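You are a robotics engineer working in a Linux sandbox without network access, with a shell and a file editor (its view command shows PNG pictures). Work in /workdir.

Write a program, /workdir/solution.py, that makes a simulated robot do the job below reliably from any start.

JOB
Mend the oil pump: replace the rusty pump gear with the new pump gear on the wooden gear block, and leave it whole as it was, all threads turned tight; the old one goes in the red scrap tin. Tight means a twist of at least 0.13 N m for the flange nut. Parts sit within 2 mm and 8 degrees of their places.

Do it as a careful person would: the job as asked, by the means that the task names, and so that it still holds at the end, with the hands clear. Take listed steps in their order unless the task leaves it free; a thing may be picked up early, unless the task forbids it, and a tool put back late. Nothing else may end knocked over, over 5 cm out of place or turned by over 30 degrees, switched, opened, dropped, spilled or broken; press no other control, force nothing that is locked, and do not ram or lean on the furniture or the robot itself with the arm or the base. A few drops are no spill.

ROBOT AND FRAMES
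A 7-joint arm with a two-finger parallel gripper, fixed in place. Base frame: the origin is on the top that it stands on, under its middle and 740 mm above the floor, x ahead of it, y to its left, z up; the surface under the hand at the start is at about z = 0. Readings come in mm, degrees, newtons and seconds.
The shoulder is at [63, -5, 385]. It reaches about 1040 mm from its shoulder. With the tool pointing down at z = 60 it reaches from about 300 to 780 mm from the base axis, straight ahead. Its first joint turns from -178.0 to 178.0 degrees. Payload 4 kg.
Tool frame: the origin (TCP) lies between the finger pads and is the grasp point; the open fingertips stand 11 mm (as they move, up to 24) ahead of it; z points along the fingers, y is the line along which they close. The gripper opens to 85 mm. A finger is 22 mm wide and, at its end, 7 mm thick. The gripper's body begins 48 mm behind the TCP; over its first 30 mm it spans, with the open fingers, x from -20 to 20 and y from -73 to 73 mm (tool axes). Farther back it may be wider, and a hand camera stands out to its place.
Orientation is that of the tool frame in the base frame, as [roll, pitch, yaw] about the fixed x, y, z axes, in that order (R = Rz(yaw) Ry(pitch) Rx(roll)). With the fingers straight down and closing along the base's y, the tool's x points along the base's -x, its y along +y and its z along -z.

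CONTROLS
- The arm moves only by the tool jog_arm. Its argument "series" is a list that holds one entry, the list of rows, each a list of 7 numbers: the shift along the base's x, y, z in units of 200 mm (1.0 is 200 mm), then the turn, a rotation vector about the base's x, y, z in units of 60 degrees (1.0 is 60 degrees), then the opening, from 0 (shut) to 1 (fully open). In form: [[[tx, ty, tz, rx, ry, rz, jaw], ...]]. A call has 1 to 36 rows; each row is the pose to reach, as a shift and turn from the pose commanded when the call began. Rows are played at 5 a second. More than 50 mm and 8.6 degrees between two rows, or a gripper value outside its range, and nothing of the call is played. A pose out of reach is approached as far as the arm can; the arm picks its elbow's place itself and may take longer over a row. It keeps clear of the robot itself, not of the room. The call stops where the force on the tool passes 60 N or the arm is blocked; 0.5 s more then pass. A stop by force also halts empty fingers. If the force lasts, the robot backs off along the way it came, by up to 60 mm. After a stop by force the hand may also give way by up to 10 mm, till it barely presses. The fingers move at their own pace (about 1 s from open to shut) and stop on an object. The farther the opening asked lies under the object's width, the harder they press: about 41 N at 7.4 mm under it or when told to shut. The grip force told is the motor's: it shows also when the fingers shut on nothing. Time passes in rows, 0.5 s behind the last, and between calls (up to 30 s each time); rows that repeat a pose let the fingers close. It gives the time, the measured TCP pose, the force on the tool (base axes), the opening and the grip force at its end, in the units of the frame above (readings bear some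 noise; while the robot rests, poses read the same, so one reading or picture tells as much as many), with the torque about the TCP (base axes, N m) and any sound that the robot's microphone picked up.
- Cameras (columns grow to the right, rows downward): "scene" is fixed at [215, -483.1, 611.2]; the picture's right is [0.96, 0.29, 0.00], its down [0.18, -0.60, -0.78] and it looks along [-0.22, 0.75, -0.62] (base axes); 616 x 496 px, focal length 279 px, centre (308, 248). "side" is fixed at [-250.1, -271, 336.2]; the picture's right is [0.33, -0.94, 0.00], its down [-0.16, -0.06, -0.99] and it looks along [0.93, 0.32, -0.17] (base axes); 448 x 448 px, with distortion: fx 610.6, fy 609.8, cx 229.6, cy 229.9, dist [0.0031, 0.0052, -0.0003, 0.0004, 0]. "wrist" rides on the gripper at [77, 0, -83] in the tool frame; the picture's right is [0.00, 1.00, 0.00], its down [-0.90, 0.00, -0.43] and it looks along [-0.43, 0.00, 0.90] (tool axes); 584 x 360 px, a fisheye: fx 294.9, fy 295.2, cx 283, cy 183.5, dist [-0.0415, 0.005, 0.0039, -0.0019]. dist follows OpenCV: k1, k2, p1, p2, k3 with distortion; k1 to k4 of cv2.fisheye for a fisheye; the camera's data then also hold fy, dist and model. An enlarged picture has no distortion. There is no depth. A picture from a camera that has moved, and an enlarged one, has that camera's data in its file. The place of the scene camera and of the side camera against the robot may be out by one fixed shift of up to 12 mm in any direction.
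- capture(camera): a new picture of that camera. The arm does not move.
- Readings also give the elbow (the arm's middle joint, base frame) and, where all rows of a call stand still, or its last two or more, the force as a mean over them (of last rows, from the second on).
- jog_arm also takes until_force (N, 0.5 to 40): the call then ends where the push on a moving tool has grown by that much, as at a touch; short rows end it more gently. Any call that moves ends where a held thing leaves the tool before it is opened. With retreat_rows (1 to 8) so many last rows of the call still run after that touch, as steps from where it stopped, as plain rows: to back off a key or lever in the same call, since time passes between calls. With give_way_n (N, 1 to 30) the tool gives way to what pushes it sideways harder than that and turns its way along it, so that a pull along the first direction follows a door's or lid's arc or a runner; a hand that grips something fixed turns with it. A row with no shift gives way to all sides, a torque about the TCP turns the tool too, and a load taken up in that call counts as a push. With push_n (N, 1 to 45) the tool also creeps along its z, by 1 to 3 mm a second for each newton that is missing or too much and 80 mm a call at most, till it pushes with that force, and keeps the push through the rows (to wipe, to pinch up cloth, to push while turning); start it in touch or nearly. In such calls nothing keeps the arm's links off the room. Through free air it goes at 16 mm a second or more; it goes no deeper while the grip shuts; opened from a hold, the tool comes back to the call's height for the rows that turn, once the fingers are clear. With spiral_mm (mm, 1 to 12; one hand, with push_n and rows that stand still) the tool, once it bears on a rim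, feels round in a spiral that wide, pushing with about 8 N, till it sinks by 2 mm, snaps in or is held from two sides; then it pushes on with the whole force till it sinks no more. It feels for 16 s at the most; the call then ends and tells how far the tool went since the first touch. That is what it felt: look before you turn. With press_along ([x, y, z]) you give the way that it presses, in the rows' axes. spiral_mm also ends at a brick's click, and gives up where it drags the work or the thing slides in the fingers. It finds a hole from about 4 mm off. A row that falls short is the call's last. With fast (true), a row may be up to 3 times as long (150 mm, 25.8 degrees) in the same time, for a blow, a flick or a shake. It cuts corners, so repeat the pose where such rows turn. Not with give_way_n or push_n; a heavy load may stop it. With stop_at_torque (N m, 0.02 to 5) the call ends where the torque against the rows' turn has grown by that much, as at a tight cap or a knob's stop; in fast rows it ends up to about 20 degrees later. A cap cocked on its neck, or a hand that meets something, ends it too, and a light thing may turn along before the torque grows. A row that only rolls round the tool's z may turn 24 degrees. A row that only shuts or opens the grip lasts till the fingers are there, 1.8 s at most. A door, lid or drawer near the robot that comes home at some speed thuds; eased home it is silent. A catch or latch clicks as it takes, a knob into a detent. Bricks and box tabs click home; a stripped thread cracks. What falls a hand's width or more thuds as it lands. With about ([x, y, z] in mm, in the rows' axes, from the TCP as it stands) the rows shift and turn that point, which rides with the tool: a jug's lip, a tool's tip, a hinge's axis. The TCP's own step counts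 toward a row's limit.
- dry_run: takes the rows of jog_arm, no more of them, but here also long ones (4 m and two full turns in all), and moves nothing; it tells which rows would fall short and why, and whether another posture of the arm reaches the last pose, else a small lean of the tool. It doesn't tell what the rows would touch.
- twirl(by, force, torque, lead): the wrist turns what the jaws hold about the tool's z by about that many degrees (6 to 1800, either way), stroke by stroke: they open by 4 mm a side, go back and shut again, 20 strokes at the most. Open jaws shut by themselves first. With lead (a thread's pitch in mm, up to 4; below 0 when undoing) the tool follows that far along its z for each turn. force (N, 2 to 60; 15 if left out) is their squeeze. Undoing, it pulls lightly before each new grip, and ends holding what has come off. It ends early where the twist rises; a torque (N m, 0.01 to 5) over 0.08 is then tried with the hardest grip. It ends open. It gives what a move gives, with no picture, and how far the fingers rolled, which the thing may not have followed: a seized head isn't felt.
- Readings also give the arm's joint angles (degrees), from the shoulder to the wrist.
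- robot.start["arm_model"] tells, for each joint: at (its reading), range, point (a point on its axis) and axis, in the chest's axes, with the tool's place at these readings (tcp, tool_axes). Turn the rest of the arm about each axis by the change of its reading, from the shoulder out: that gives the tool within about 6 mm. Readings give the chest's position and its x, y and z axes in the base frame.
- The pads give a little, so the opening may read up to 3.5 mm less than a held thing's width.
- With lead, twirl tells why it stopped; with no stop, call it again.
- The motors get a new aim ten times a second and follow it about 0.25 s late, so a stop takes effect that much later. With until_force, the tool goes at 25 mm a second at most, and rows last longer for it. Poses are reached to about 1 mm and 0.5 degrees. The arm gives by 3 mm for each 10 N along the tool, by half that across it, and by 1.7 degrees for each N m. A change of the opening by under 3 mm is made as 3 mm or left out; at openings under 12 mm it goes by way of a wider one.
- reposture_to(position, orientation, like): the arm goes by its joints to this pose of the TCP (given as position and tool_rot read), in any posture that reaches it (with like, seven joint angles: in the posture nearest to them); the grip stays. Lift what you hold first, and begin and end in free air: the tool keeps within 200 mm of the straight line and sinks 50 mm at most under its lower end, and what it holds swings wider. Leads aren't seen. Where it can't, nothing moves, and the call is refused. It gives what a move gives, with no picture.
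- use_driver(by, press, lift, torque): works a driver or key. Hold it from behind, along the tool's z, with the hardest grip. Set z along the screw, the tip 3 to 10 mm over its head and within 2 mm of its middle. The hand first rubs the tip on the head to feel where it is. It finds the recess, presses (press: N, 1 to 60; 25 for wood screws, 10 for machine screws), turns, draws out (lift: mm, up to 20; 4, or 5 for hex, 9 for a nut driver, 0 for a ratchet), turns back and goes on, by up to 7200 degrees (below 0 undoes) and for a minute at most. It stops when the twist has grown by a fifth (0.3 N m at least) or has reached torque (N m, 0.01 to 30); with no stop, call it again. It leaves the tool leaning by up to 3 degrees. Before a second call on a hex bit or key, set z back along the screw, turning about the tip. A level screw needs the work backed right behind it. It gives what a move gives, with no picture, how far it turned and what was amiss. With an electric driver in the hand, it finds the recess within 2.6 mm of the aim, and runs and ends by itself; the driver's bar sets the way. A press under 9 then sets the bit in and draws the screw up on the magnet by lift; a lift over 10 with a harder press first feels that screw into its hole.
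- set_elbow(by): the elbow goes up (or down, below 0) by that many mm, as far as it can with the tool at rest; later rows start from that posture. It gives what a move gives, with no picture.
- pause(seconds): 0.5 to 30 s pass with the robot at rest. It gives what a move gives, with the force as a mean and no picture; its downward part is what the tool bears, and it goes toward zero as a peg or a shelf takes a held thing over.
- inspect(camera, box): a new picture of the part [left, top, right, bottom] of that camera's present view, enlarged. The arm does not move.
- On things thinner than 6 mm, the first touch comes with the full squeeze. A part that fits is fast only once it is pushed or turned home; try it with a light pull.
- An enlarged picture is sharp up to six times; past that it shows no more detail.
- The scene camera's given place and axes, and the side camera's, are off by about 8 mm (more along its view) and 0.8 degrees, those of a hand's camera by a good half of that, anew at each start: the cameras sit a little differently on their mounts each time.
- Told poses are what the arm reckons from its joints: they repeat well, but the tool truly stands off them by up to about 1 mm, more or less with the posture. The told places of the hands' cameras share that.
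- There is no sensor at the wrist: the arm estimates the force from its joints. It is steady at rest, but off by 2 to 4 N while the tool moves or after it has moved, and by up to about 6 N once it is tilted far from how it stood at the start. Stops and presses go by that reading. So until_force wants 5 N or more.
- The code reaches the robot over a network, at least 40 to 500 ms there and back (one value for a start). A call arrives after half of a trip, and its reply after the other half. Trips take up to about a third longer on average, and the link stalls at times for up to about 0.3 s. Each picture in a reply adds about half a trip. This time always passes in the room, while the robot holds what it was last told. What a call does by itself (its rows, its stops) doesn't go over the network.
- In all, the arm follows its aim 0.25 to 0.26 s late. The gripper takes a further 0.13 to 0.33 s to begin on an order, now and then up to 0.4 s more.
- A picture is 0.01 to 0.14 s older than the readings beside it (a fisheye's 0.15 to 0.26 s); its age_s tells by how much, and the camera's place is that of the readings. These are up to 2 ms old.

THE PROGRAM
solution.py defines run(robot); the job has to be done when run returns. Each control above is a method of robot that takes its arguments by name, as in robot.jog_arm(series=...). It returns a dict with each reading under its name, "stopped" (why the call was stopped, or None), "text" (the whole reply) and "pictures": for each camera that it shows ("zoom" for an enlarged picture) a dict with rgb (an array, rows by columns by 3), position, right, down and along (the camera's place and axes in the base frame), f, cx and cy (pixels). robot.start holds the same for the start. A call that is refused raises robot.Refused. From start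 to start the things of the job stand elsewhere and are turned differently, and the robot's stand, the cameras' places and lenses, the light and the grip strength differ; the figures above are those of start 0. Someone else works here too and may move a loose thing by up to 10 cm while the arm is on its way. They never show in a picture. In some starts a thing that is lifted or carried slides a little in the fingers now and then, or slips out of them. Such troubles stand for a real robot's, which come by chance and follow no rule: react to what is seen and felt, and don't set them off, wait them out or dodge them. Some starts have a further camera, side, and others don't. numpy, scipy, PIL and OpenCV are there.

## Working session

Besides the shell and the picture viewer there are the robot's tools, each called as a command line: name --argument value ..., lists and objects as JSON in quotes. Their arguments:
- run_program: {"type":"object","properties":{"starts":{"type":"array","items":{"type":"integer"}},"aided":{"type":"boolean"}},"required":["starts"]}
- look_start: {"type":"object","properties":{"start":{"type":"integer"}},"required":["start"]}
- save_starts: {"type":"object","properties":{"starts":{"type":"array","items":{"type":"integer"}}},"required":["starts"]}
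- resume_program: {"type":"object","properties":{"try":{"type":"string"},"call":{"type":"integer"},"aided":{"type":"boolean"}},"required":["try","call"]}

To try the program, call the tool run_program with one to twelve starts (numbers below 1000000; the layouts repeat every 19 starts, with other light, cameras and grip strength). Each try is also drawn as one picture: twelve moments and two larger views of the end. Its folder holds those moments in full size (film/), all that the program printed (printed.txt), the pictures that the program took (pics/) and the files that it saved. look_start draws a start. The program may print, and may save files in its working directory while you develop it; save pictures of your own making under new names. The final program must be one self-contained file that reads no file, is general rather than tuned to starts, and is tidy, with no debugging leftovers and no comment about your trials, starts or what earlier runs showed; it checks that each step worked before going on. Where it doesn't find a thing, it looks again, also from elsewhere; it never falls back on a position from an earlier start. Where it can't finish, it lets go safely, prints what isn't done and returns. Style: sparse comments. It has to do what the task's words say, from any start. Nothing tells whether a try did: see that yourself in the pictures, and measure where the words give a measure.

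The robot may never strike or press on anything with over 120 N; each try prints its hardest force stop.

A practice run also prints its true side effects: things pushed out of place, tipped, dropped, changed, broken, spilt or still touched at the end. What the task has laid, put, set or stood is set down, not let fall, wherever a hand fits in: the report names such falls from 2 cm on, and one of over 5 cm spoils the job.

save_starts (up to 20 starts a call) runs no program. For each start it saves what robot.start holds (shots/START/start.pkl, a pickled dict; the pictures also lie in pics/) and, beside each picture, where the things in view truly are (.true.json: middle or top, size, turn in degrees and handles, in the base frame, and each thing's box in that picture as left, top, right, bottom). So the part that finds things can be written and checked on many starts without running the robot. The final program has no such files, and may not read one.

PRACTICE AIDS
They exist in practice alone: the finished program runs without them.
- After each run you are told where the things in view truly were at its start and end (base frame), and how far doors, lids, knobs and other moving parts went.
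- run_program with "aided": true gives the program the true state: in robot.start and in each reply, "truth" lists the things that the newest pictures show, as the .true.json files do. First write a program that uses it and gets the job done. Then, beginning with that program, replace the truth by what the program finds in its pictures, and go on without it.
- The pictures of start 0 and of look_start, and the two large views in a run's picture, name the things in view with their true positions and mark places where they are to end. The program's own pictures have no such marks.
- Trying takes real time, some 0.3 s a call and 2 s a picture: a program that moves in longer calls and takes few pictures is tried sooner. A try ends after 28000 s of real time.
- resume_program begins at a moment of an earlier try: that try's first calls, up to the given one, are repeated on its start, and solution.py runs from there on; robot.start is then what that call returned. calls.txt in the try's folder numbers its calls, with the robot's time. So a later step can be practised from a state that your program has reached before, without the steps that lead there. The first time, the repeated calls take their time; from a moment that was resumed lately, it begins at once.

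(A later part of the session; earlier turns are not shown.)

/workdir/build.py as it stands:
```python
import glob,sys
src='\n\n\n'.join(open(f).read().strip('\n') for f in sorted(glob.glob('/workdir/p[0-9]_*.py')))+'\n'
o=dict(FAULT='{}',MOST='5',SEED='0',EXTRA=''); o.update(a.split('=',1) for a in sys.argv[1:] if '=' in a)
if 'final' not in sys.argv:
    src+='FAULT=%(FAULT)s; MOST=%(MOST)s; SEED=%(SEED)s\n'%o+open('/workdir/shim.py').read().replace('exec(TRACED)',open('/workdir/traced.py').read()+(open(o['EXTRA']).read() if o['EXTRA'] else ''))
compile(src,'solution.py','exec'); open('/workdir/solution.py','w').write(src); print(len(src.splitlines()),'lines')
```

```bash
cd /workdir && cat p8_job.py shim.py traced.py
```

```text
# ---------------------------------------------------------------- the job

THREAD = 9.0
TWIST, LEAST_TWIST = 0.3, 0.19
NUT_LEVER = 0.011
NUT_OPENING = 30.0


class Job:
    def __init__(self, robot):
        self.bench = Bench(robot)
        self.hand = Hand(self.bench)
        self.arm, self.eye = self.bench.arm, self.bench.eye

    def seat(self, x, z):
        return self.bench.pump @ Pose(np.array([x, 0, z]), EYE)

    def look_round(self):
        self.bench.take_bearings()
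        shape = nut_shape()
        self.nuts = [Nut("flange nut", shape, self.seat(x, NUT_Z), self.seat(x, NUT_Z)) for x in (STUD_X, -STUD_X)]
        self.cover = Lid("pump cover", cover_shape(), self.seat(0, COVER_Z), 4, ends_alike=False, grey=True)
        self.plate = Lid("wear plate", plate_shape(), self.seat(0, PLATE_Z), -1.5, ends_alike=True, grey=False)
        self.new = Gear("new gear", gear_shape(), None, self.seat(0, GEAR_Z))
        self.bench.parts += [*self.nuts, self.cover, self.plate, self.new]
        spots = self.bench.strange_spots(self.new, self.bench.table)
        guesses = self.bench.guesses(self.new, self.bench.table, spots, self.new.rests)
        score, self.new.pose = guesses[0] if guesses else (0, self.seat(0, GEAR_Z))
        if score < 0.75 * self.new.plain:
            self.bench.hunt(self.new, self.bench.pump.p)

    def read_nut(self, nut):
        """See how high a nut sits on its stud and how it is turned; False if it is not there."""
        roll = np.clip(self.arm.roll(self.arm.aim), -100, 100)
        for roll in (roll, wrap(roll + 80, 240), wrap(roll + 160, 240)):
            self.bench.hover(nut.seat.p, LOW + 5, roll)
            view = self.eye.look(nut.seat.p + 10 * UP, 24)
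            places = stack(patch(nut.seat.p, 1.2, 0.6), range(0, 18))
            pose = search([view], nut.shape, tipped([0], range(0, 60, 10)), places)[0][1]
            pose = fit([view], nut.shape, pose, (1, 1, 1, 0.1, 0.1, 10), reach=1.5)
            # The height is where the line of sight passes the stud.
            ray = pose.p - view.camera.p
            z = pose.p[2] + ray[2] * (flat(nut.seat.p - pose.p) @ ray) / (flat(ray) @ ray)
            nut.pose, nut.sure = Pose(flat(nut.seat.p, z), spin(pose.yaw)), agreement([view], nut.shape, pose) > 0.35
            if nut.sure:
                break
        return nut.sure

    def spin_nut(self, nut, sense, strokes):
        """Half turns that follow the thread (sense 1 undoes); they end early at a twist, and with the jaws shut."""
        arm = self.arm
        grip = min(nut.grips(nut.pose), key=lambda grip: abs(arm.roll(nut.pose @ grip.tool) + 90 * sense))
        start = nut.pose @ grip.tool
        if norm(arm.aim.p - start.p) > 5:
            arm.travel(start.shifted(22 * UP), LOW, NUT_OPENING)
            if not arm.feel(start):
                raise Trouble("the fingers did not get round the nut")
        for stroke in range(strokes):
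            sweep = [Pose(start.p, spin(sense * angle) @ start.R) for angle in np.linspace(0, 180, 9)]
            if stroke or norm(rotvec(arm.aim.R @ start.R.T)) > 20:
                arm.play([arm.aim] + [Pose(arm.aim.p, pose.R) for pose in sweep[-2::-1]] + [start], NUT_OPENING)
            arm.grip(0)
            if abs(arm.width - nut.width) > 5:
                raise Trouble("the fingers did not close on the nut")
            if not arm.play(sweep[1:], **({"stop_at_torque": TWIST + 0.1} if sense < 0 else {})):
                break
            start = start.shifted(sense * PITCH / 2 * UP)
            nut.pose = nut.pose.shifted(sense * PITCH / 2 * UP)
        return (Pose(np.zeros(3), spin(180)) @ grip.tool).inv

    def undo_nut(self, nut):
        arm, hand = self.arm, self.hand
        if not self.read_nut(nut):
            raise Trouble("a nut was not seen on its stud")
        nut.pose = Pose(nut.seat.p, nut.pose.R)
        for strokes in (13, 2, 2, 3):
            hand.held = self.spin_nut(nut, 1, strokes)
            hand.part, arm.held_width, top = nut, arm.width, arm.aim
            try:
                if arm.feel(top.shifted(7 * UP), 8):
                    break
                arm.fly([top])
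            except Slipped:
                hand.lose(nut)
                break
            hand.part = arm.held_width = None
        else:
            raise Trouble("a nut would not come off")
        hand.transfer(nut, hand.park)

    def start_nut(self, nut):
        hand = self.hand
        yaw = (self.arm.aim @ hand.held).yaw + self.arm.bearing(nut.seat.p) - self.arm.bearing(self.arm.aim.p)
        hand.insert(Pose(nut.seat.p + THREAD * UP, spin(yaw)), 12, 3)
        hand.let_go(NUT_OPENING)

    def do_up_nut(self, nut):
        arm = self.arm
        self.hand.transfer(nut, self.start_nut)
        tight, twist = False, TWIST
        for _ in range(10):
            if not self.read_nut(nut) or nut.pose.p[2] > NUT_Z + THREAD + 3:
                nut.sure = False
                self.hand.transfer(nut, self.start_nut)
                continue
            height = nut.pose.p[2] - NUT_Z
            if tight and height < 3.5:
                nut.pose = Pose(nut.seat.p, nut.pose.R)
                return
            self.spin_nut(nut, -1, max(0, round(2 * min(height, THREAD) / PITCH) - 2))
            # Weak fingers slip round the nut before they reach the full twist.
            twist = max(min(twist, arm.squeeze * NUT_LEVER), LEAST_TWIST)
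            reply = arm.read(arm.robot.twirl(by=1080, lead=PITCH, torque=twist, force=20), reset=True)
            arm.jaw, tight, twist = arm.width, "rose to the torque" in reply["text"], twist - 0.04
            self.hand.let_go(NUT_OPENING)
        raise Trouble("a nut would not tighten")

    def read_gears(self):
        """The poses of the gears in the open pump, each with how well it is seen and how brown it is."""
        bench = self.bench
        bench.hover(bench.pump.p, LOW + 5, wrap(bench.pump.yaw - self.arm.bearing(bench.pump.p), 180))
        view = self.eye.look(bench.pump.p + 55 * UP, 55)
        found = []
        for x in (GEAR_X, -GEAR_X):
            seat = self.seat(x, GEAR_Z)
            pose = search([view], gear_face_shape(), tipped([0], range(0, 36, 3)), patch(seat.p, 1.5, 0.5))[0][1]
            pose = fit([view], gear_face_shape(), pose, (1, 1, 0.2, 0.2, 0.2, 5), reach=1)
            face = pose.at(np.vstack([np.c_[circle(r), np.full(40, z)] for r, z in ((9.5, 10), (3, 28))]))
            r, _, b = np.median(view.sample(view.colours(), view.project(face)), axis=0)
            found.append((Pose(seat.p, spin(pose.yaw)), agreement([view], gear_face_shape(), pose), r - b))
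        return found

    def lift_out_rusty_gear(self):
        (good, _, grey), (rusty, _, brown) = sorted(self.read_gears(), key=lambda item: item[2])
        if brown - grey < 0.25:
            raise Trouble("neither gear looks rusty")
        self.good = Gear("sound gear", self.new.shape, good, good)
        self.rusty = Gear("rusty gear", self.new.shape, rusty, rusty, grey=False)
        self.new.seat = rusty
        self.bench.parts += [self.good, self.rusty]
        for _ in range(3):
            try:
                self.hand.transfer(self.rusty, self.scrap)
            except Trouble:
                if self.hand.part or not self.in_tin(self.rusty):
                    raise
            if self.in_tin(self.rusty):
                return
            self.bench.find_tin(self.bench.tin.pose.p)
        raise Trouble("the rusty gear could not be set into the tin")

    def in_tin(self, gear):
        return (np.abs(self.bench.tin.pose.inv.at(gear.pose.p)) < (50, 40, 35)).all()

    def scrap(self, gear):
        bench, hand = self.bench, self.hand
        yaw = (self.arm.aim @ hand.held).yaw + self.arm.bearing(bench.tin.pose.p) - self.arm.bearing(self.arm.aim.p)
        hand.carry(Pose(bench.tin.pose.p + (CARRY + 28) * UP, spin(yaw)))
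        if not (bench.see_tin(bench.tin.pose.p) and hand.set_down(Pose(bench.tin.pose.p + 32 * UP, spin(yaw)))):
            hand.park(gear)

    def mesh(self, gear):
        hand, pump = self.hand, self.bench.pump
        along = self.arm.bearing(gear.seat.p) + wrap(pump.yaw - self.arm.bearing(gear.seat.p), 180)
        offset = (Pose(np.zeros(3), down(along)) @ hand.held).yaw
        yaw = offset + wrap(2 * pump.yaw + 18 - self.good.pose.yaw - offset, 36)
        hand.insert(Pose(gear.seat.p, spin(yaw)), 44, 2)
        gear.pose = Pose(gear.seat.p, spin(yaw))
        hand.let_go()

    def fit_new_gear(self):
        for _ in range(3):
            self.hand.transfer(self.new, self.mesh)
            if all(score > 0.3 for _, score, _ in self.read_gears()):
                return
            self.new.sure = False
        raise Trouble("the new gear does not sit in the pump")

    def lay_on(self, lid):
        hand, seat = self.hand, lid.seat
        if abs(self.arm.roll(seat @ hand.held.inv)) > 120:
            seat = Pose(seat.p, seat.R @ spin(180))
        hand.insert(seat, CARRY - 2 - seat.at(lid.shape.hull)[:, 2].min(), 1.5)
        lid.pose = seat
        hand.let_go()

    def fit_lid(self, lid):
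        for _ in range(3):
            self.hand.transfer(lid, self.lay_on)
            lid.sure = False
            if self.bench.examine(lid, lid.pose) and norm(lid.pose.p - lid.seat.p) < 2.2 and lean(lid.pose.axis) < 2:
                return
        raise Trouble(f"the {lid.name} does not sit on the pump")

    def steps(self):
        return [("finding the pump", self.look_round),
                ("taking off the first nut", lambda: self.undo_nut(self.nuts[0])),
                ("taking off the second nut", lambda: self.undo_nut(self.nuts[1])),
                ("taking off the cover", lambda: self.hand.transfer(self.cover, self.hand.park)),
                ("taking off the wear plate", lambda: self.hand.transfer(self.plate, self.hand.park)),
                ("scrapping the rusty gear", self.lift_out_rusty_gear),
                ("fitting the new gear", self.fit_new_gear),
                ("fitting the wear plate", lambda: self.fit_lid(self.plate)),
                ("fitting the cover", lambda: self.fit_lid(self.cover)),
                ("tightening the first nut", lambda: self.do_up_nut(self.nuts[0])),
                ("tightening the second nut", lambda: self.do_up_nut(self.nuts[1]))]

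    def withdraw(self):
        """Put down what the hand holds and lift it clear."""
        arm, hand = self.arm, self.hand
        try:
            if hand.part is not None:
                hand.give_up()
        except Slipped:
            pass
        if arm.jaw == 0:
            arm.grip(min(arm.width + 12, OPEN))
        arm.fly(between(arm.aim, Pose(flat(arm.aim.p, max(arm.aim.p[2], MIDDLE)), arm.aim.R), 25))


def run(robot):
    job = Job(robot)
    steps = job.steps()
    try:
        while steps:
            steps[0][1]()
            steps.pop(0)
        print("The pump is mended.")
    except (Trouble, robot.Refused) as trouble:
        print(f"Stopped: {trouble}. Not done: {', '.join(name for name, _ in steps)}.")
    try:
        job.withdraw()
    except (Trouble, robot.Refused) as trouble:
        print(f"The hand is not clear: {trouble}.")


# ======== development shim
import pickle as _pk, sys as _sys, time as _time, traceback as _tb
def _fmt(x):
    if isinstance(x,Pose):
        if x.R[2,2]<-0.3 and abs(x.p[2])<1000 and not getattr(x,'part',0): t,y=tilt_and_yaw(x.R); return 'T(%.1f %.1f %.1f y%.0f l%.0f)'%(*x.p,y,norm(t))
        return 'P(%.1f %.1f %.1f y%.1f l%.0f)'%(*x.p,x.yaw,lean(x.axis))
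    if isinstance(x,(float,np.floating)): return '%.2f'%x
    if isinstance(x,np.ndarray): return str(x.round(1).tolist()) if x.size<5 else 'arr'
    if isinstance(x,(list,tuple)): return '['+' '.join(map(_fmt,x))+']' if len(x)<5 else 'list%d'%len(x)
    if hasattr(x,'name'): return x.name
    return str(x) if isinstance(x,(int,str,bool,np.bool_,np.integer,type(None))) else type(x).__name__
class _Log:
    def __init__(s,robot): s.r=robot; s.start=robot.start; s.Refused=robot.Refused; s.L=[s.pack('start',{},robot.start)]; s.t=0; s.truth=robot.start.get('truth')
    def pack(s,name,kw,r):
        r=dict(r)
        if r.get('pictures'): r['pictures']={k:dict(v,rgb=cv2.imencode('.png',v['rgb'])[1]) for k,v in r['pictures'].items()}
        return (name,kw,r,[f.name for f in _tb.extract_stack()[:-2] if f.name[0] not in '_<'][-6:])
    def __getattr__(s,name):
        def _f(**kw):
            r=getattr(s.r,name)(**kw); s.L.append(s.pack(name,kw,r)); s.t=r.get('time',s.t)
            if r.get('stopped') or r.get('heard') or name=='twirl' or 'spiral_mm' in kw:
                _say('  !',name,str(r.get('stopped')).split(';')[0].split(': ',1)[-1].replace('the force on the tool changed by as much as was asked','touch')[:70].replace('touch for','touch'),r.get('heard') or '',r.get('position'),'w',r.get('width'),'F',r.get('wrist_force'),[(k,v) for k,v in r.items() if k not in _STD and not k.startswith(('joints allow','stopped in'))] or '')
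            return r
        return _f
_STD=('stopped','text','time','position','tool_rot','wrist_force','mean force','torque','width','grasp_force','joint angles','elbow','chest position','chest axes','truth','pictures','heard')
_depth=[0]; _out=[None]; _robot=[None]
def _say(*a): print('%d %.0f'%(len(_robot[0].L)-1,_robot[0].t),' '*_depth[0]+' '.join(x if isinstance(x,str) else _fmt(x) if not isinstance(x,list) else str(x) for x in a),file=_out[0],flush=True)
def _wrap(owner,name,enter):
    f=owner[name] if isinstance(owner,dict) else getattr(owner,name); k=0 if isinstance(owner,dict) else 1
    def _g(*a,**kw):
        args=' '.join(_fmt(x) for x in a[k:]) if k else ''
        if enter: _say(name,args)
        _depth[0]+=1; t=_time.process_time()
        try: r=f(*a,**kw)
        except Exception as e: _depth[0]-=1; _say(name,'raised',repr(e)); raise
        _depth[0]-=1; t=_time.process_time()-t
        if not enter or r is not None: _say(name,'' if enter else args,'->',_fmt(r),'cpu%.0f'%t if t>3 else '')
        return r
    if isinstance(owner,dict): owner[name]=_g
    else: setattr(owner,name,_g)
exec(TRACED)
_run=run
def run(robot,out='trace.txt'):
    _out[0]=open(out,'w') if out else _sys.stdout; log=_robot[0]=_Log(robot)
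    try: _run(log)
    except Exception: _tb.print_exc(file=_out[0]); print('EXCEPTION')
    finally:
        if out: _pk.dump(log.L,open('log.pkl','wb')); _out[0].flush()
for n in ('calibrate',): _wrap(globals(),n,False)
_agree=agreement
def agreement(v,s,p):
    r=_agree(v,s,p)
    if _sys._getframe(1).f_code.co_name in('confirm','check_hold','read_nut','read_gears','find_pump','take_bearings'): _notes.append('%.2f'%r)
    return r
_notes=[]
_rate=Bench.rate
def _r2(s,*a):
    r=_rate(s,*a); _notes[:]=['%.2f'%max([r[0]]+[float(x) for x in _notes])]; return r
Bench.rate=_r2
def _tr(part):
    L=_robot[0].L; key={'flange nut':'flange nut','pump cover':'pump cover','wear plate':'wear plate'}.get(part.name,'rusty' if 'rusty' in part.name else 'pump gear')
    for e in L[::-1]:
        if e[2].get('pictures'):
            c=[t for t in e[2].get('truth') or [] if key in t['name'] and (key!='pump gear' or 'rusty' not in t['name'])]
            if part.pose is not None: c.sort(key=lambda t:norm(np.array(t['centre'])-part.pose.p))
            return ' '.join('true(%d %d %d y%d l%d)'%(*t['centre'],t['yaw'],t['tilt']) for t in c[:1 if part.sure else 2])
def _after(owner,name,what):
    f=getattr(owner,name)
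    def _h(s,*a,**k):
        _notes.clear(); r=f(s,*a,**k); _say(name,*what(s,r,*a),*_notes); return r
    setattr(owner,name,_h)
_after(Bench,'examine',lambda s,r,p,g:(g,r,p.pose,_tr(p)))
_after(Bench,'guesses',lambda s,r,p,sv,sp,t:(len(sp),len(t),*sum([[a,b] for a,b in r[:3]],[])))
_after(Bench,'see_tin',lambda s,r,g:(r,s.tin.pose))
_after(Hand,'confirm',lambda s,r,p:(r,p.pose,_tr(p)))
_after(Hand,'check_hold',lambda s,r:(s.held.p,'lean',lean(-s.held.axis),'yaw',s.held.yaw))
_after(Hand,'choose_grip',lambda s,r,p,f:(p.pose@r[0].tool,r[0].true,'w%.0f'%r[0].width,'o%.0f'%r[1]) if r else (r,))
_after(Job,'read_nut',lambda s,r,p:(r,p.pose,_tr(p)))
_after(Job,'read_gears',lambda s,r:sum([list(x) for x in r],[]))
for n in ('find_pump','hunt'): _wrap(Bench,n,n=='hunt')
_after(Bench,'tiles',lambda s,r,p,z:(p,z))
_after(Bench,'map_table',lambda s,r,l:(len(s.table.looks),int((ndimage.distance_transform_edt(s.table.floor)*(np.abs(s.arm.radius(s.table.cells)-480)<185)>65).sum())))
for n in ('transfer','right','insert','lose','shove'): _wrap(Hand,n,True)
_wrap(Hand,'set_down',False)
for n in ('undo_nut','do_up_nut'): _wrap(Job,n,True)


_play=Arm.play; _rng=[None,0]
def _faulty(s,poses,jaw=None,**g):
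    if _rng[0] is None: _rng[0]=np.random.default_rng(int(abs(s.robot.start['pictures']['scene']['rgb'].astype(int).sum()))+SEED)
    names=[f.name for f in _tb.extract_stack()]
    if FAULT and s.held_width and 'carry' in names and len(poses)>3 and _rng[1]<MOST:
        job=[f for f in _frames() if isinstance(f,Hand)][0]
        if _rng[0].random()<FAULT.get(type(job.part).__name__,0):
            k=int(_rng[0].integers(1,min(len(poses),33))); w=s.held_width; s.held_width=None; _rng[1]+=1
            P=(poses+poses[-1:]*3)[:k+2]; _play(s,P,[0]*(k-1)+[min(w+16,85)]*3); _say('  FAULT row',k,'of',len(poses),P[k]); raise Slipped
    return _play(s,poses,jaw,**g)
def _frames():
    f=_sys._getframe()
    while f: yield f.f_locals.get('self'); f=f.f_back
Arm.play=_faulty
```

```bash
cd /workdir && python build.py 'FAULT={"Nut":0.15,"Lid":0.15,"Gear":0.15}' MOST=1 SEED=3 && python -m pyflakes solution.py 2>&1 | head
```

```text
1838 lines
python3.13: No module named pyflakes
```

run_program --starts '[67,73,74,75,76,77,78,79]' --aided true

```text
start 67: the program ran to its end; ended at 766 s after 348 calls; force stops 0; side effects: none; picture: runs/029_start67/film.png
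truly, at the start (base frame, mm): pump gear middle [189.0, 318.0, 28.0], turned 25.0 degrees; brass wear plate middle [92.0, 361.0, 55.0], turned 45.0 degrees; pump cover middle [92.0, 361.0, 69.0], turned 45.0 degrees; flange nut middle [52.0, 321.0, 82.0], turned 45.0 degrees; flange nut middle [131.0, 400.0, 82.0], turned 45.0 degrees; scrap top [124.0, 549.0, 4.0], turned 36.0 degrees; red scrap tin middle [124.0, 549.0, 18.0], turned 36.0 degrees; oil pump leaflet middle [-74.0, 622.0, 133.0], turned 51.0 degrees; wooden gear block middle [233.0, 460.0, 13.0], turned 45.0 degrees; black lock washer middle [272.0, 590.0, 19.0], turned -172.0 degrees; distance sleeve middle [332.0, 530.0, 15.0], turned 155.0 degrees; needle bearing middle [332.0, 651.0, 22.0], turned 56.0 degrees; red-ringed gear middle [272.0, 711.0, 22.0], turned 67.0 degrees; ribbed wooden rest middle [-81.0, 237.0, 8.0], turned 45.0 degrees; left gear board middle [332.0, 651.0, 9.0], turned 45.0 degrees; yellow-ringed gear middle [392.0, 591.0, 18.0], turned 144.0 degrees
truly, at the end (base frame, mm): pump gear middle [105.0, 373.0, 42.0], turned 28.0 degrees; brass wear plate middle [92.0, 360.0, 55.0], turned 45.0 degrees; pump cover middle [92.0, 360.0, 69.0], turned 45.0 degrees; flange nut middle [52.0, 321.0, 82.0], turned -112.0 degrees; flange nut middle [131.0, 400.0, 82.0], turned -161.0 degrees; rusty pump gear middle [121.0, 547.0, 32.0], turned 63.0 degrees; scrap top [124.0, 549.0, 4.0], turned 36.0 degrees; ribbed wooden rest middle [-81.0, 237.0, 8.0], turned 45.0 degrees; wooden gear block middle [233.0, 460.0, 13.0], turned 45.0 degrees; red scrap tin middle [124.0, 549.0, 18.0], turned 36.0 degrees; oil pump leaflet middle [-74.0, 622.0, 133.0], turned 51.0 degrees; black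 lock washer middle [272.0, 590.0, 19.0], turned -172.0 degrees; distance sleeve middle [332.0, 530.0, 15.0], turned 155.0 degrees
The pump is mended.

start 73: the program ran to its end; ended at 1362 s after 502 calls; force stops 0; side effects: none; picture: runs/029_start73/film.png
truly, at the start (base frame, mm): pump gear middle [513.0, 380.0, 28.0], turned -155.0 degrees; brass wear plate middle [615.0, 276.0, 55.0], turned -135.0 degrees; pump cover middle [615.0, 276.0, 69.0], turned -135.0 degrees; flange nut middle [655.0, 315.0, 82.0], turned -135.0 degrees; flange nut middle [576.0, 236.0, 82.0], turned -135.0 degrees; scrap top [596.0, 83.0, 4.0], turned -171.0 degrees; wooden gear block middle [474.0, 177.0, 13.0], turned -135.0 degrees; distance sleeve middle [375.0, 106.0, 15.0], turned -25.0 degrees; red scrap tin middle [596.0, 83.0, 18.0], turned -171.0 degrees; black lock washer middle [435.0, 46.0, 19.0], turned 8.0 degrees; yellow-ringed gear middle [315.0, 46.0, 18.0], turned -36.0 degrees; needle bearing middle [375.0, -14.0, 22.0], turned -124.0 degrees; left gear board middle [375.0, -14.0, 9.0], turned -135.0 degrees; red-ringed gear middle [435.0, -74.0, 22.0], turned -113.0 degrees
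truly, at the end (base frame, mm): pump gear middle [603.0, 263.0, 42.0], turned 63.0 degrees; brass wear plate middle [616.0, 276.0, 55.0], turned -135.0 degrees; pump cover middle [615.0, 276.0, 69.0], turned -135.0 degrees; flange nut middle [655.0, 315.0, 82.0], turned 20.0 degrees; flange nut middle [576.0, 236.0, 82.0], turned 1.0 degrees; rusty pump gear middle [595.0, 83.0, 32.0], turned -142.0 degrees; scrap top [596.0, 83.0, 4.0], turned -171.0 degrees; wooden gear block middle [474.0, 177.0, 13.0], turned -135.0 degrees; red scrap tin middle [596.0, 83.0, 18.0], turned -171.0 degrees; black lock washer middle [435.0, 46.0, 19.0], turned 8.0 degrees; distance sleeve middle [375.0, 106.0, 15.0], turned -25.0 degrees; ribbed wooden rest middle [789.0, 399.0, 8.0], turned -135.0 degrees; oil pump leaflet middle [903.0, 100.0, 133.0], turned -134.0 degrees; needle bearing middle [375.0, -14.0, 22.0], turned -124.0 degrees; yellow-ringed gear middle [315.0, 46.0, 18.0], turned -36.0 degrees; left gear board middle [375.0, -14.0, 9.0], turned -135.0 degrees
The pump is mended.

start 74: the program ran to its end; ended at 713 s after 362 calls; force stops 0; side effects: none; picture: runs/029_start74/film.png
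truly, at the start (base frame, mm): pump gear middle [372.0, 85.0, 28.0], turned 130.0 degrees; brass wear plate middle [270.0, 240.0, 55.0], turned 0.0 degrees; pump cover middle [270.0, 240.0, 69.0], turned 0.0 degrees; flange nut middle [214.0, 240.0, 82.0], turned 0.0 degrees; flange nut middle [326.0, 240.0, 82.0], turned 0.0 degrees; scrap top [414.0, 343.0, 4.0], turned -13.0 degrees; wooden gear block middle [440.0, 210.0, 13.0], turned 0.0 degrees; red scrap tin middle [414.0, 343.0, 18.0], turned -13.0 degrees; black lock washer middle [560.0, 275.0, 19.0], turned 143.0 degrees; distance sleeve middle [560.0, 190.0, 15.0], turned 110.0 degrees; needle bearing middle [645.0, 275.0, 22.0], turned 11.0 degrees; red-ringed gear middle [645.0, 360.0, 22.0], turned 22.0 degrees; yellow-ringed gear middle [645.0, 190.0, 18.0], turned 99.0 degrees; left gear board middle [645.0, 275.0, 9.0], turned 0.0 degrees; oil pump leaflet middle [280.0, 542.0, 133.0], turned -4.0 degrees; grooved shift sleeve middle [730.0, 275.0, 21.0], turned 55.0 degrees
truly, at the end (base frame, mm): pump gear middle [288.0, 240.0, 42.0], turned 127.0 degrees; brass wear plate middle [270.0, 240.0, 55.0], turned -1.0 degrees; pump cover middle [270.0, 240.0, 69.0], turned 0.0 degrees; flange nut middle [214.0, 240.0, 82.0], turned 151.0 degrees; flange nut middle [326.0, 240.0, 82.0], turned 158.0 degrees; rusty pump gear middle [413.0, 343.0, 32.0], turned 16.0 degrees; scrap top [414.0, 343.0, 4.0], turned -13.0 degrees; ribbed wooden rest middle [60.0, 275.0, 8.0], turned 0.0 degrees; red scrap tin middle [414.0, 343.0, 18.0], turned -13.0 degrees; wooden gear block middle [440.0, 210.0, 13.0], turned 0.0 degrees; oil pump leaflet middle [280.0, 542.0, 133.0], turned -4.0 degrees; black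 lock washer middle [560.0, 275.0, 19.0], turned 143.0 degrees; distance sleeve middle [560.0, 190.0, 15.0], turned 110.0 degrees
The pump is mended.

start 75: the program ran to its end; ended at 1687 s after 591 calls; force stops 0; side effects: none; picture: runs/029_start75/film.png
truly, at the start (base frame, mm): pump gear middle [297.0, 55.0, 28.0], turned 136.0 degrees; brass wear plate middle [270.0, 190.0, 55.0], turned 0.0 degrees; pump cover middle [270.0, 190.0, 69.0], turned 0.0 degrees; flange nut middle [214.0, 190.0, 82.0], turned 0.0 degrees; flange nut middle [326.0, 190.0, 82.0], turned 0.0 degrees; scrap top [435.0, 290.0, 4.0], turned 0.0 degrees; oil pump leaflet middle [238.0, 458.0, 133.0], turned 1.0 degrees; ribbed wooden rest middle [60.0, 225.0, 8.0], turned 0.0 degrees; red scrap tin middle [435.0, 290.0, 18.0], turned 0.0 degrees
truly, at the end (base frame, mm): pump gear middle [252.0, 190.0, 42.0], turned 0.0 degrees; pump gear middle [288.0, 190.0, 42.0], turned 19.0 degrees; brass wear plate middle [208.0, 125.0, 12.0], turned -6.0 degrees; pump cover middle [391.0, -21.0, 11.0], turned 0.0 degrees; flange nut middle [181.0, 280.0, 6.0], turned 180.0 degrees; flange nut middle [390.0, 69.0, 6.0], turned 149.0 degrees; rusty pump gear middle [435.0, 290.0, 32.0], turned 16.0 degrees; scrap top [435.0, 290.0, 4.0], turned 0.0 degrees; ribbed wooden rest middle [60.0, 225.0, 8.0], turned 0.0 degrees; oil pump leaflet middle [238.0, 458.0, 133.0], turned 1.0 degrees; red scrap tin middle [435.0, 290.0, 18.0], turned 0.0 degrees; wooden gear block middle [440.0, 160.0, 13.0], turned 0.0 degrees
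Stopped: there is no room to put the wear plate down. Not done: fitting the wear plate, fitting the cover, tightening the first nut, tightening the second nut.

start 76: the program ran to its end; ended at 2032 s after 619 calls; force stops 0; side effects: none; picture: runs/029_start76/film.png
truly, at the start (base frame, mm): pump gear middle [325.0, 103.0, 28.0], turned 9.0 degrees; brass wear plate middle [474.0, 134.0, 55.0], turned -135.0 degrees; pump cover middle [474.0, 134.0, 69.0], turned -135.0 degrees; flange nut middle [513.0, 174.0, 82.0], turned -135.0 degrees; flange nut middle [434.0, 95.0, 82.0], turned -135.0 degrees; scrap top [512.0, 3.0, 4.0], turned -141.0 degrees; wooden gear block middle [332.0, 35.0, 13.0], turned -135.0 degrees; ribbed wooden rest middle [647.0, 258.0, 8.0], turned -135.0 degrees; red scrap tin middle [512.0, 3.0, 18.0], turned -141.0 degrees; distance sleeve middle [233.0, -35.0, 15.0], turned -25.0 degrees
truly, at the end (base frame, mm): pump gear middle [486.0, 147.0, 42.0], turned -135.0 degrees; pump gear middle [325.0, 103.0, 28.0], turned 9.0 degrees; brass wear plate middle [536.0, 327.0, 3.0], turned -122.0 degrees; pump cover middle [323.0, 234.0, 11.0], turned -135.0 degrees; flange nut middle [419.0, 262.0, 6.0], turned 65.0 degrees; flange nut middle [373.0, -46.0, 6.0], turned 45.0 degrees; rusty pump gear middle [461.0, 122.0, 42.0], turned -117.0 degrees; scrap top [512.0, 3.0, 4.0], turned -141.0 degrees; ribbed wooden rest middle [647.0, 258.0, 8.0], turned -135.0 degrees; red scrap tin middle [512.0, 3.0, 18.0], turned -141.0 degrees; wooden gear block middle [332.0, 35.0, 13.0], turned -135.0 degrees
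Stopped: the wear plate could not be picked up. Not done: taking off the wear plate, scrapping the rusty gear, fitting the new gear, fitting the wear plate, fitting the cover, tightening the first nut, tightening the second nut.

start 77: the program ran to its end; ended at 1077 s after 426 calls; force stops 0; side effects: none; picture: runs/029_start77/film.png
truly, at the start (base frame, mm): pump gear middle [128.0, 494.0, 28.0], turned 63.0 degrees; brass wear plate middle [240.0, 630.0, 55.0], turned -90.0 degrees; pump cover middle [240.0, 630.0, 69.0], turned -90.0 degrees; flange nut middle [240.0, 686.0, 82.0], turned -90.0 degrees; flange nut middle [240.0, 574.0, 82.0], turned -90.0 degrees; scrap top [348.0, 471.0, 4.0], turned -91.0 degrees; wooden gear block middle [210.0, 460.0, 13.0], turned -90.0 degrees; red scrap tin middle [348.0, 471.0, 18.0], turned -91.0 degrees; black lock washer middle [275.0, 340.0, 19.0], turned 53.0 degrees; distance sleeve middle [190.0, 340.0, 15.0], turned 20.0 degrees; needle bearing middle [275.0, 255.0, 22.0], turned -79.0 degrees; yellow-ringed gear middle [190.0, 255.0, 18.0], turned 9.0 degrees; left gear board middle [275.0, 255.0, 9.0], turned -90.0 degrees; oil pump leaflet middle [523.0, 584.0, 133.0], turned -90.0 degrees; red-ringed gear middle [360.0, 255.0, 22.0], turned -68.0 degrees; grooved shift sleeve middle [275.0, 170.0, 21.0], turned -35.0 degrees
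truly, at the end (base frame, mm): pump gear middle [240.0, 613.0, 42.0], turned 71.0 degrees; brass wear plate middle [240.0, 631.0, 55.0], turned -90.0 degrees; pump cover middle [240.0, 630.0, 69.0], turned -90.0 degrees; flange nut middle [240.0, 686.0, 82.0], turned 66.0 degrees; flange nut middle [240.0, 574.0, 82.0], turned 59.0 degrees; rusty pump gear middle [349.0, 469.0, 32.0], turned -7.0 degrees; scrap top [348.0, 471.0, 4.0], turned -91.0 degrees; wooden gear block middle [210.0, 460.0, 13.0], turned -90.0 degrees; red scrap tin middle [348.0, 471.0, 18.0], turned -91.0 degrees; oil pump leaflet middle [523.0, 584.0, 133.0], turned -90.0 degrees; black lock washer middle [275.0, 340.0, 19.0], turned 53.0 degrees; distance sleeve middle [190.0, 340.0, 15.0], turned 20.0 degrees; ribbed wooden rest middle [275.0, 840.0, 8.0], turned -90.0 degrees; needle bearing middle [275.0, 255.0, 22.0], turned -79.0 degrees; yellow-ringed gear middle [190.0, 255.0, 18.0], turned 9.0 degrees; left gear board middle [275.0, 255.0, 9.0], turned -90.0 degrees
The pump is mended.

start 78: the program ran to its end; ended at 897 s after 345 calls; force stops 0; side effects: none; picture: runs/029_start78/film.png
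truly, at the start (base frame, mm): pump gear middle [428.0, 302.0, 28.0], turned -159.0 degrees; brass wear plate middle [615.0, 276.0, 55.0], turned -135.0 degrees; pump cover middle [615.0, 276.0, 69.0], turned -135.0 degrees; flange nut middle [655.0, 315.0, 82.0], turned -135.0 degrees; flange nut middle [576.0, 236.0, 82.0], turned -135.0 degrees; scrap top [557.0, 104.0, 4.0], turned 40.0 degrees; wooden gear block middle [474.0, 177.0, 13.0], turned -135.0 degrees; black lock washer middle [435.0, 46.0, 19.0], turned 8.0 degrees; distance sleeve middle [375.0, 106.0, 15.0], turned -25.0 degrees; red scrap tin middle [557.0, 104.0, 18.0], turned 40.0 degrees; needle bearing middle [375.0, -14.0, 22.0], turned -124.0 degrees; yellow-ringed gear middle [315.0, 46.0, 18.0], turned -36.0 degrees; left gear board middle [375.0, -14.0, 9.0], turned -135.0 degrees; red-ringed gear middle [435.0, -74.0, 22.0], turned -113.0 degrees; brass synchro ring middle [255.0, -14.0, 20.0], turned -102.0 degrees; grooved shift sleeve middle [315.0, -74.0, 21.0], turned -80.0 degrees
truly, at the end (base frame, mm): pump gear middle [603.0, 263.0, 42.0], turned -154.0 degrees; brass wear plate middle [615.0, 276.0, 55.0], turned -135.0 degrees; pump cover middle [616.0, 276.0, 69.0], turned -135.0 degrees; flange nut middle [655.0, 315.0, 82.0], turned 15.0 degrees; flange nut middle [576.0, 236.0, 82.0], turned 15.0 degrees; rusty pump gear middle [560.0, 105.0, 32.0], turned -132.0 degrees; scrap top [557.0, 104.0, 4.0], turned 40.0 degrees; wooden gear block middle [474.0, 177.0, 13.0], turned -135.0 degrees; red scrap tin middle [557.0, 104.0, 18.0], turned 40.0 degrees; black lock washer middle [435.0, 46.0, 19.0], turned 8.0 degrees; distance sleeve middle [375.0, 106.0, 15.0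], turned -25.0 degrees; oil pump leaflet middle [871.0, 124.0, 133.0], turned -146.0 degrees; ribbed wooden rest middle [788.0, 400.0, 8.0], turned -135.0 degrees; needle bearing middle [375.0, -14.0, 22.0], turned -124.0 degrees; yellow-ringed gear middle [315.0, 46.0, 18.0], turned -36.0 degrees; left gear board middle [375.0, -14.0, 9.0], turned -135.0 degrees
The pump is mended.

start 79: the program ran to its end; ended at 902 s after 404 calls; force stops 0; side effects: none; picture: runs/029_start79/film.png
truly, at the start (base frame, mm): pump gear middle [224.0, 397.0, 20.0], turned -38.0 degrees; brass wear plate middle [92.0, 361.0, 55.0], turned 45.0 degrees; pump cover middle [92.0, 361.0, 69.0], turned 45.0 degrees; flange nut middle [52.0, 321.0, 82.0], turned 45.0 degrees; flange nut middle [131.0, 400.0, 82.0], turned 45.0 degrees; scrap top [158.0, 538.0, 4.0], turned 46.0 degrees; wooden gear block middle [285.0, 449.0, 13.0], turned 39.0 degrees; distance sleeve middle [332.0, 530.0, 15.0], turned 155.0 degrees; yellow-ringed gear middle [392.0, 591.0, 18.0], turned 144.0 degrees
truly, at the end (base frame, mm): pump gear middle [105.0, 373.0, 42.0], turned -8.0 degrees; brass wear plate middle [92.0, 361.0, 55.0], turned 45.0 degrees; pump cover middle [92.0, 361.0, 69.0], turned 45.0 degrees; flange nut middle [52.0, 321.0, 82.0], turned -159.0 degrees; flange nut middle [131.0, 400.0, 82.0], turned -156.0 degrees; rusty pump gear middle [157.0, 538.0, 32.0], turned 59.0 degrees; scrap top [158.0, 538.0, 4.0], turned 46.0 degrees; ribbed wooden rest middle [-81.0, 237.0, 8.0], turned 45.0 degrees; red scrap tin middle [158.0, 538.0, 18.0], turned 46.0 degrees; oil pump leaflet middle [-83.0, 598.0, 133.0], turned 49.0 degrees; wooden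 gear block middle [285.0, 449.0, 13.0], turned 39.0 degrees; black lock washer middle [272.0, 590.0, 19.0], turned -172.0 degrees; distance sleeve middle [332.0, 530.0, 15.0], turned 155.0 degrees
The pump is mended.
```

```bash
cd /workdir && cat tt.sh; wc -l runs/029_start7[56]/trace.txt; cut -c1-210 runs/029_start76/trace.txt | tail -n +20 | head -120
```

```text
#!/bin/bash
# tt.sh run first_call [last_call]
awk -v a=${2:-0} -v b=${3:-99999} '($1+0>=a && $1+0<=b) || $1 !~ /^[0-9]+$/' runs/$1/trace.txt | grep -v -E "${X:-^$}" | sed -E -e 's/^([0-9]+) [0-9]+ /\1 /' -e 's/\.0\b//g' -e 's/ method//' -e 's/, / /g' -e 's/ +$//' -e 's/ jog_arm//' -e 's/  +/  /g' -e 's/ F \[[^]]*\]//' -e 's/ w ([0-9]+\.[0-9])0/ w\1/' -e "s/\[\('the tool went since the first touch'/went/" | cut -c1-${W:-200}
  194 runs/029_start75/trace.txt
  198 runs/029_start76/trace.txt
  392 total
139 325     ! jog_arm touch  [323.3, 234.2, 23.4] w 56.00 F [2.1, 1.3, -2.6] 
141 328  set_down P(323.2 234.3 0.0 y45.0 l0) 9 -> True 
141 328 transfer wear plate method
142 328  choose_grip T(473.2 134.3 72.8 y45 l0) True w56 o71
144 331  confirm True P(473.5 134.5 54.7 y45.1 l0) true(474 134 55 y-135 l0) 0.72
149 340     FAULT row 6 of 13 T(488.4 225.3 119.8 y30 l0)
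149 340  set_down raised Slipped()
149 340  lose wear plate
151 342  hunt wear plate [488.8, 258.5, 2.8]
155 349   examine P(488.8 258.5 2.8 y25.0 l0) True P(495.5 242.3 11.5 y32.3 l21) true(496 242 12 y-148 l20) 0.89
155 349  choose_grip None
155 349  shove wear plate
160 387  hunt wear plate [488.8, 258.5, 2.8]
164 393   examine P(478.6 296.9 11.5 y32.3 l21) False P(478.6 296.9 11.5 y32.3 l21) true(489 254 8 y-146 l11) 0.29
179 409   tiles [488.8, 258.5, 2.8] 220.00
179 409   guesses 5 36 0.91 P(488.6 253.4 7.3 y34.7 l13) 0.00 P(292.9 46.1 18.5 y146.6 l5) 0.00 P(381.4 -9.3 8.9 y40.5 l1) 0.91
183 422   examine P(488.6 253.4 7.3 y34.7 l13) True P(489.0 253.3 7.2 y34.6 l12) true(489 254 8 y-146 l11) 0.87
184 422  choose_grip T(503.7 263.7 21.0 y35 l0) False w53 o59
186 430  confirm True P(488.4 253.3 7.0 y34.6 l12) true(489 254 8 y-146 l11) 0.87
189 436  right wear plate
191 439      ! jog_arm the held thing left the tool  [503.3, 274.2, 84.8] w 17.50 F [0.3, 1.3, 0.3] 
191 439   set_down raised Slipped()
191 439  right raised Slipped()
191 439  lose wear plate
193 442  hunt wear plate [489.4, 262.7, 8.7]
197 449   examine P(489.4 262.7 8.7 y38.7 l13) True P(487.1 258.0 7.6 y32.0 l12) true(488 258 8 y-148 l10) 0.87
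198 449  choose_grip T(503.4 268.3 22.6 y32 l15) False w53 o68
200 458  confirm True P(486.9 258.0 7.3 y31.9 l12) true(488 258 8 y-148 l10) 0.89
203 464  right wear plate
207 472      ! jog_arm touch  [501.8, 331.8, 23.5] w 56.00 F [-0.5, 2.6, -2.8] 
209 475   set_down P(493.2 314.3 9.6 y61.2 l15) 60 -> True 
209 475  hunt wear plate [493.2, 314.3, 9.6]
213 482   examine P(493.2 314.3 9.6 y61.2 l15) True P(494.3 314.0 4.0 y61.3 l3) true(494 314 3 y-119 l0) 0.83
214 482  choose_grip T(493.3 314.3 22.3 y61 l3) True w56 o71
216 486  confirm True P(493.8 314.5 3.8 y61.1 l3) true(494 314 3 y-119 l0) 0.81
221 497  hunt wear plate [493.2, 314.3, 9.6]
225 503   examine P(493.8 314.5 3.8 y61.1 l3) True P(517.1 305.4 3.1 y62.0 l1) true(517 305 3 y-118 l0) 0.84
225 503  choose_grip None
225 503  shove wear plate
230 544  hunt wear plate [493.2, 314.3, 9.6]
234 551   examine P(488.1 287.2 3.1 y62.0 l1) False P(488.1 287.2 3.1 y62.0 l1) true(517 305 2 y-118 l0) 0.40
249 568   tiles [493.2, 314.3, 9.6] 220.00
249 568   guesses 5 36 0.85 P(516.7 305.4 3.5 y62.2 l2) 0.20 P(495.4 92.9 51.8 y124.3 l8) 0.00 P(301.1 60.9 24.4 y136.3 l1) 0.85
253 580   examine P(516.7 305.4 3.5 y62.2 l2) True P(517.1 304.9 2.3 y62.0 l1) true(517 305 2 y-118 l0) 0.83
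253 580  choose_grip None
253 580  shove wear plate
258 621  hunt wear plate [493.2, 314.3, 9.6]
262 626   examine P(524.7 338.3 2.3 y62.0 l1) True P(536.2 327.4 3.2 y58.1 l2) true(536 327 3 y-122 l0) 0.83
262 626  choose_grip None
262 626  shove wear plate
262 626  hunt wear plate [493.2, 314.3, 9.6]
266 659   examine P(536.2 327.4 3.2 y58.1 l2) True P(536.3 327.1 3.2 y58.1 l2) true(536 327 3 y-122 l0) 0.83
266 659  choose_grip None
266 659  shove wear plate
266 659  hunt wear plate [493.2, 314.3, 9.6]
270 688   examine P(536.3 327.1 3.2 y58.1 l2) False P(536.3 327.1 3.2 y58.1 l2) true(536 327 3 y-122 l0) 0.00
285 706   tiles [493.2, 314.3, 9.6] 220.00
285 706   guesses 5 36 0.21 P(506.1 107.6 56.6 y125.2 l8) 0.00 P(535.9 327.3 4.3 y58.4 l1) 0.00 P(299.5 52.9 22.1 y135.6 l8) 0.21
285 706   guesses 14 36 0.45 P(517.1 297.0 4.0 y58.4 l1) 0.26 P(549.0 348.2 5.5 y58.2 l2) 0.00 P(322.4 233.3 16.7 y45.0 l1) 0.45
289 724   examine P(517.1 297.0 4.0 y58.4 l1) False P(536.3 327.1 3.2 y58.1 l2) true(536 327 3 y-122 l0) 0.39
289 724   guesses 5 1722 0.00 P(535.8 327.4 3.2 y58.3 l3) 0.00 P(286.7 57.5 67.0 y14.4 l60) 0.00 P(498.0 97.5 36.2 y49.2 l44) 0.00
289 724   guesses 14 1722 0.42 P(555.0 358.0 5.8 y58.2 l3) 0.33 P(524.1 346.1 28.1 y-120.7 l77) 0.33 P(553.1 199.0 32.1 y-44.4 l74) 0.42
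293 760   examine P(555.0 358.0 5.8 y58.2 l3) False P(536.3 327.1 3.2 y58.1 l2) true(536 327 3 y-122 l0) 0.43
308 779   tiles [473.2, 134.3, 0.0] 330.00
308 779   guesses 5 36 0.19 P(513.4 -24.5 31.5 y130.4 l7) 0.00 P(534.7 329.3 0.0 y58.4 l0) 0.00 P(305.8 65.3 30.7 y133.5 l8) 0.19
308 779   guesses 17 36 0.43 P(515.5 299.1 -2.2 y57.6 l3) 0.35 P(553.0 354.6 12.5 y61.6 l5) 0.00 P(321.2 233.5 16.2 y45.2 l1) 0.43
312 800   examine P(515.5 299.1 -2.2 y57.6 l3) False P(536.3 327.1 3.2 y58.1 l2) true(536 327 3 y-122 l0) 0.39
316 813   examine P(553.0 354.6 12.5 y61.6 l5) False P(536.3 327.1 3.2 y58.1 l2) true(536 327 3 y-122 l0) 0.43
316 813   guesses 5 1722 0.00 P(535.7 328.1 1.7 y56.4 l3) 0.00 P(283.3 58.2 46.8 y12.2 l78) 0.00 P(573.0 -88.8 49.4 y20.8 l58) 0.00
316 813   guesses 17 1722 0.32 P(520.1 346.3 27.3 y-114.7 l73) 0.27 P(530.5 359.3 31.9 y-118.4 l70) 0.23 P(497.7 278.3 70.5 y151.9 l75) 0.32
331 855   tiles [411.0, 327.4, 0.0] 330.00
331 855   guesses 5 36 0.00 P(535.9 327.7 1.7 y58.3 l1) 0.00 P(124.5 533.5 69.1 y46.2 l9) 0.00 P(562.5 87.4 50.0 y131.8 l2) 0.00
331 855   guesses 13 36 0.45 P(516.9 296.9 1.0 y58.1 l2) 0.41 P(554.6 358.6 4.5 y58.9 l2) 0.19 P(496.6 266.9 2.2 y56.0 l3) 0.45
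335 873   examine P(516.9 296.9 1.0 y58.1 l2) False P(536.3 327.1 3.2 y58.1 l2) true(536 327 3 y-122 l0) 0.38
339 885   examine P(554.6 358.6 4.5 y58.9 l2) False P(536.3 327.1 3.2 y58.1 l2) true(536 327 3 y-122 l0) 0.43
339 885   guesses 5 1722 0.50 P(451.0 -6.5 47.4 y90.3 l61) 0.00 P(535.9 327.7 2.0 y58.3 l5) 0.00 P(184.7 549.8 95.4 y-9.0 l46) 0.50
343 923   examine P(451.0 -6.5 47.4 y90.3 l61) False P(536.3 327.1 3.2 y58.1 l2) true(536 327 3 y-122 l0) 0.25
343 923   guesses 13 1722 0.41 P(554.9 358.4 2.9 y58.3 l1) 0.37 P(438.5 181.0 33.7 y42.6 l74) 0.00 P(322.1 233.6 16.9 y45.2 l1) 0.41
347 960   examine P(438.5 181.0 33.7 y42.6 l74) False P(536.3 327.1 3.2 y58.1 l2) true(536 327 3 y-122 l0) 0.32
362 980   tiles [536.4, -58.5, 0.0] 330.00
362 980   guesses 5 36 0.32 P(515.7 295.2 5.0 y57.9 l1) 0.00 P(286.4 -366.0 192.0 y112.3 l3) 0.00 P(296.2 109.8 58.1 y123.6 l4) 0.32
362 980   guesses 17 36 0.31 P(518.4 279.1 20.8 y55.7 l6) 0.28 P(544.9 348.8 -0.3 y58.3 l0) 0.00 P(319.5 236.5 14.4 y45.4 l0) 0.31
362 980   guesses 5 1722 0.41 P(525.6 265.4 40.7 y76.4 l28) 0.00 P(284.4 -349.3 160.7 y37.1 l43) 0.00 P(325.3 163.9 21.2 y50.7 l46) 0.41
366 1019   examine P(525.6 265.4 40.7 y76.4 l28) False P(536.3 327.1 3.2 y58.1 l2) true(536 327 3 y-122 l0) 0.22
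366 1019   guesses 17 1722 0.42 P(527.4 263.8 44.2 y75.6 l27) 0.38 P(527.6 279.9 33.6 y82.5 l30) 0.34 P(527.3 349.9 16.7 y52.7 l52) 0.42
370 1055   examine P(527.6 279.9 33.6 y82.5 l30) False P(536.3 327.1 3.2 y58.1 l2) true(536 327 3 y-122 l0) 0.39
374 1068   examine P(527.3 349.9 16.7 y52.7 l52) False P(536.3 327.1 3.2 y58.1 l2) true(536 327 3 y-122 l0) 0.07
374 1068   hunt wear plate [493.2, 314.3, 9.6]
378 1080    examine P(536.3 327.1 3.2 y58.1 l2) True P(536.3 327.1 3.5 y58.1 l3) true(536 327 3 y-122 l0) 0.82
378 1080  choose_grip None
378 1080  shove wear plate
378 1080  hunt wear plate [493.2, 314.3, 9.6]
382 1110   examine P(536.3 327.1 3.5 y58.1 l3) True P(536.3 327.2 3.3 y58.0 l3) true(536 327 3 y-122 l0) 0.82
382 1110  choose_grip None
382 1110  shove wear plate
382 1110  hunt wear plate [493.2, 314.3, 9.6]
386 1143   examine P(536.3 327.2 3.3 y58.0 l3) False P(536.3 327.2 3.3 y58.0 l3) true(536 327 3 y-122 l0) 0.00
401 1159   tiles [493.2, 314.3, 9.6] 220.00
401 1159   guesses 5 36 0.20 P(497.1 94.4 53.0 y131.5 l4) 0.00 P(535.8 327.3 4.4 y58.2 l1) 0.00 P(298.6 52.2 20.8 y136.1 l7) 0.20
401 1159   guesses 15 36 0.45 P(517.2 297.2 4.1 y58.5 l3) 0.26 P(548.6 347.7 5.8 y58.3 l1) 0.00 P(322.8 233.3 18.1 y45.3 l3) 0.45
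405 1176   examine P(517.2 297.2 4.1 y58.5 l3) False P(536.3 327.2 3.3 y58.0 l3) true(536 327 3 y-122 l0) 0.38
405 1176   guesses 5 1722 0.00 P(535.8 327.4 4.0 y58.3 l2) 0.00 P(295.4 52.3 67.1 y13.2 l60) 0.00 P(571.9 80.9 26.9 y108.7 l78) 0.00
405 1176   guesses 15 1722 0.42 P(555.0 358.0 6.3 y58.2 l3) 0.33 P(555.6 196.6 33.2 y-45.9 l74) 0.33 P(524.0 346.0 28.0 y-120.5 l77) 0.42
409 1212   examine P(555.0 358.0 6.3 y58.2 l3) False P(536.3 327.2 3.3 y58.0 l3) true(536 327 3 y-122 l0) 0.43
424 1230   tiles [473.2, 134.3, 0.0] 330.00
424 1230   guesses 5 36 0.20 P(513.8 -24.1 33.5 y129.8 l5) 0.00 P(534.6 329.4 -0.2 y58.3 l0) 0.00 P(309.2 61.1 29.7 y135.5 l8) 0.20
424 1230   guesses 17 36 0.46 P(515.4 299.1 -2.1 y57.4 l4) 0.33 P(552.9 354.3 12.6 y61.7 l5) 0.00 P(321.1 233.5 16.2 y45.3 l1) 0.46
428 1250   examine P(515.4 299.1 -2.1 y57.4 l4) False P(536.3 327.2 3.3 y58.0 l3) true(536 327 3 y-122 l0) 0.38
428 1250   guesses 5 1722 0.00 P(535.3 328.5 1.3 y57.1 l1) 0.00 P(284.5 58.5 45.2 y12.7 l77) 0.00 P(556.3 -44.4 65.7 y91.2 l57) 0.00
428 1250   guesses 17 1722 0.36 P(513.1 332.3 30.2 y-113.0 l73) 0.23 P(538.5 350.4 52.0 y78.2 l61) 0.23 P(497.5 277.9 70.2 y152.8 l75) 0.36
432 1286   examine P(513.1 332.3 30.2 y-113.0 l73) False P(536.3 327.2 3.3 y58.0 l3) true(536 327 3 y-122 l0) 0.24
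447 1302   tiles [411.0, 327.4, 0.0] 330.00
447 1302   guesses 5 36 0.00 P(535.8 327.5 2.7 y58.2 l0) 0.00 P(132.4 525.8 70.5 y42.3 l2) 0.00 P(562.3 88.3 51.5 y131.9 l2) 0.00
447 1302   guesses 13 36 0.45 P(516.8 296.9 2.4 y57.9 l2) 0.41 P(554.7 358.2 4.3 y58.5 l0) 0.18 P(496.4 267.2 4.4 y55.4 l3) 0.45
451 1320   examine P(516.8 296.9 2.4 y57.9 l2) False P(536.3 327.2 3.3 y58.0 l3) true(536 327 3 y-122 l0) 0.38
455 1331   examine P(554.7 358.2 4.3 y58.5 l0) False P(536.3 327.2 3.3 y58.0 l3) true(536 327 3 y-122 l0) 0.43
455 1331   guesses 5 1722 0.48 P(447.5 5.1 55.3 y80.4 l61) 0.00 P(535.9 327.5 2.6 y58.0 l1) 0.00 P(143.6 508.8 69.2 y157.2 l42) 0.48
459 1369   examine P(447.5 5.1 55.3 y80.4 l61) False P(536.3 327.2 3.3 y58.0 l3) true(536 327 3 y-122 l0) 0.23
459 1369   guesses 13 1722 0.41 P(554.7 358.2 4.3 y58.5 l1) 0.39 P(448.6 187.8 30.1 y47.7 l75) 0.00 P(322.4 233.9 17.8 y45.1 l1) 0.41
463 1406   examine P(448.6 187.8 30.1 y47.7 l75) False P(536.3 327.2 3.3 y58.0 l3) true(536 327 3 y-122 l0) 0.33
```

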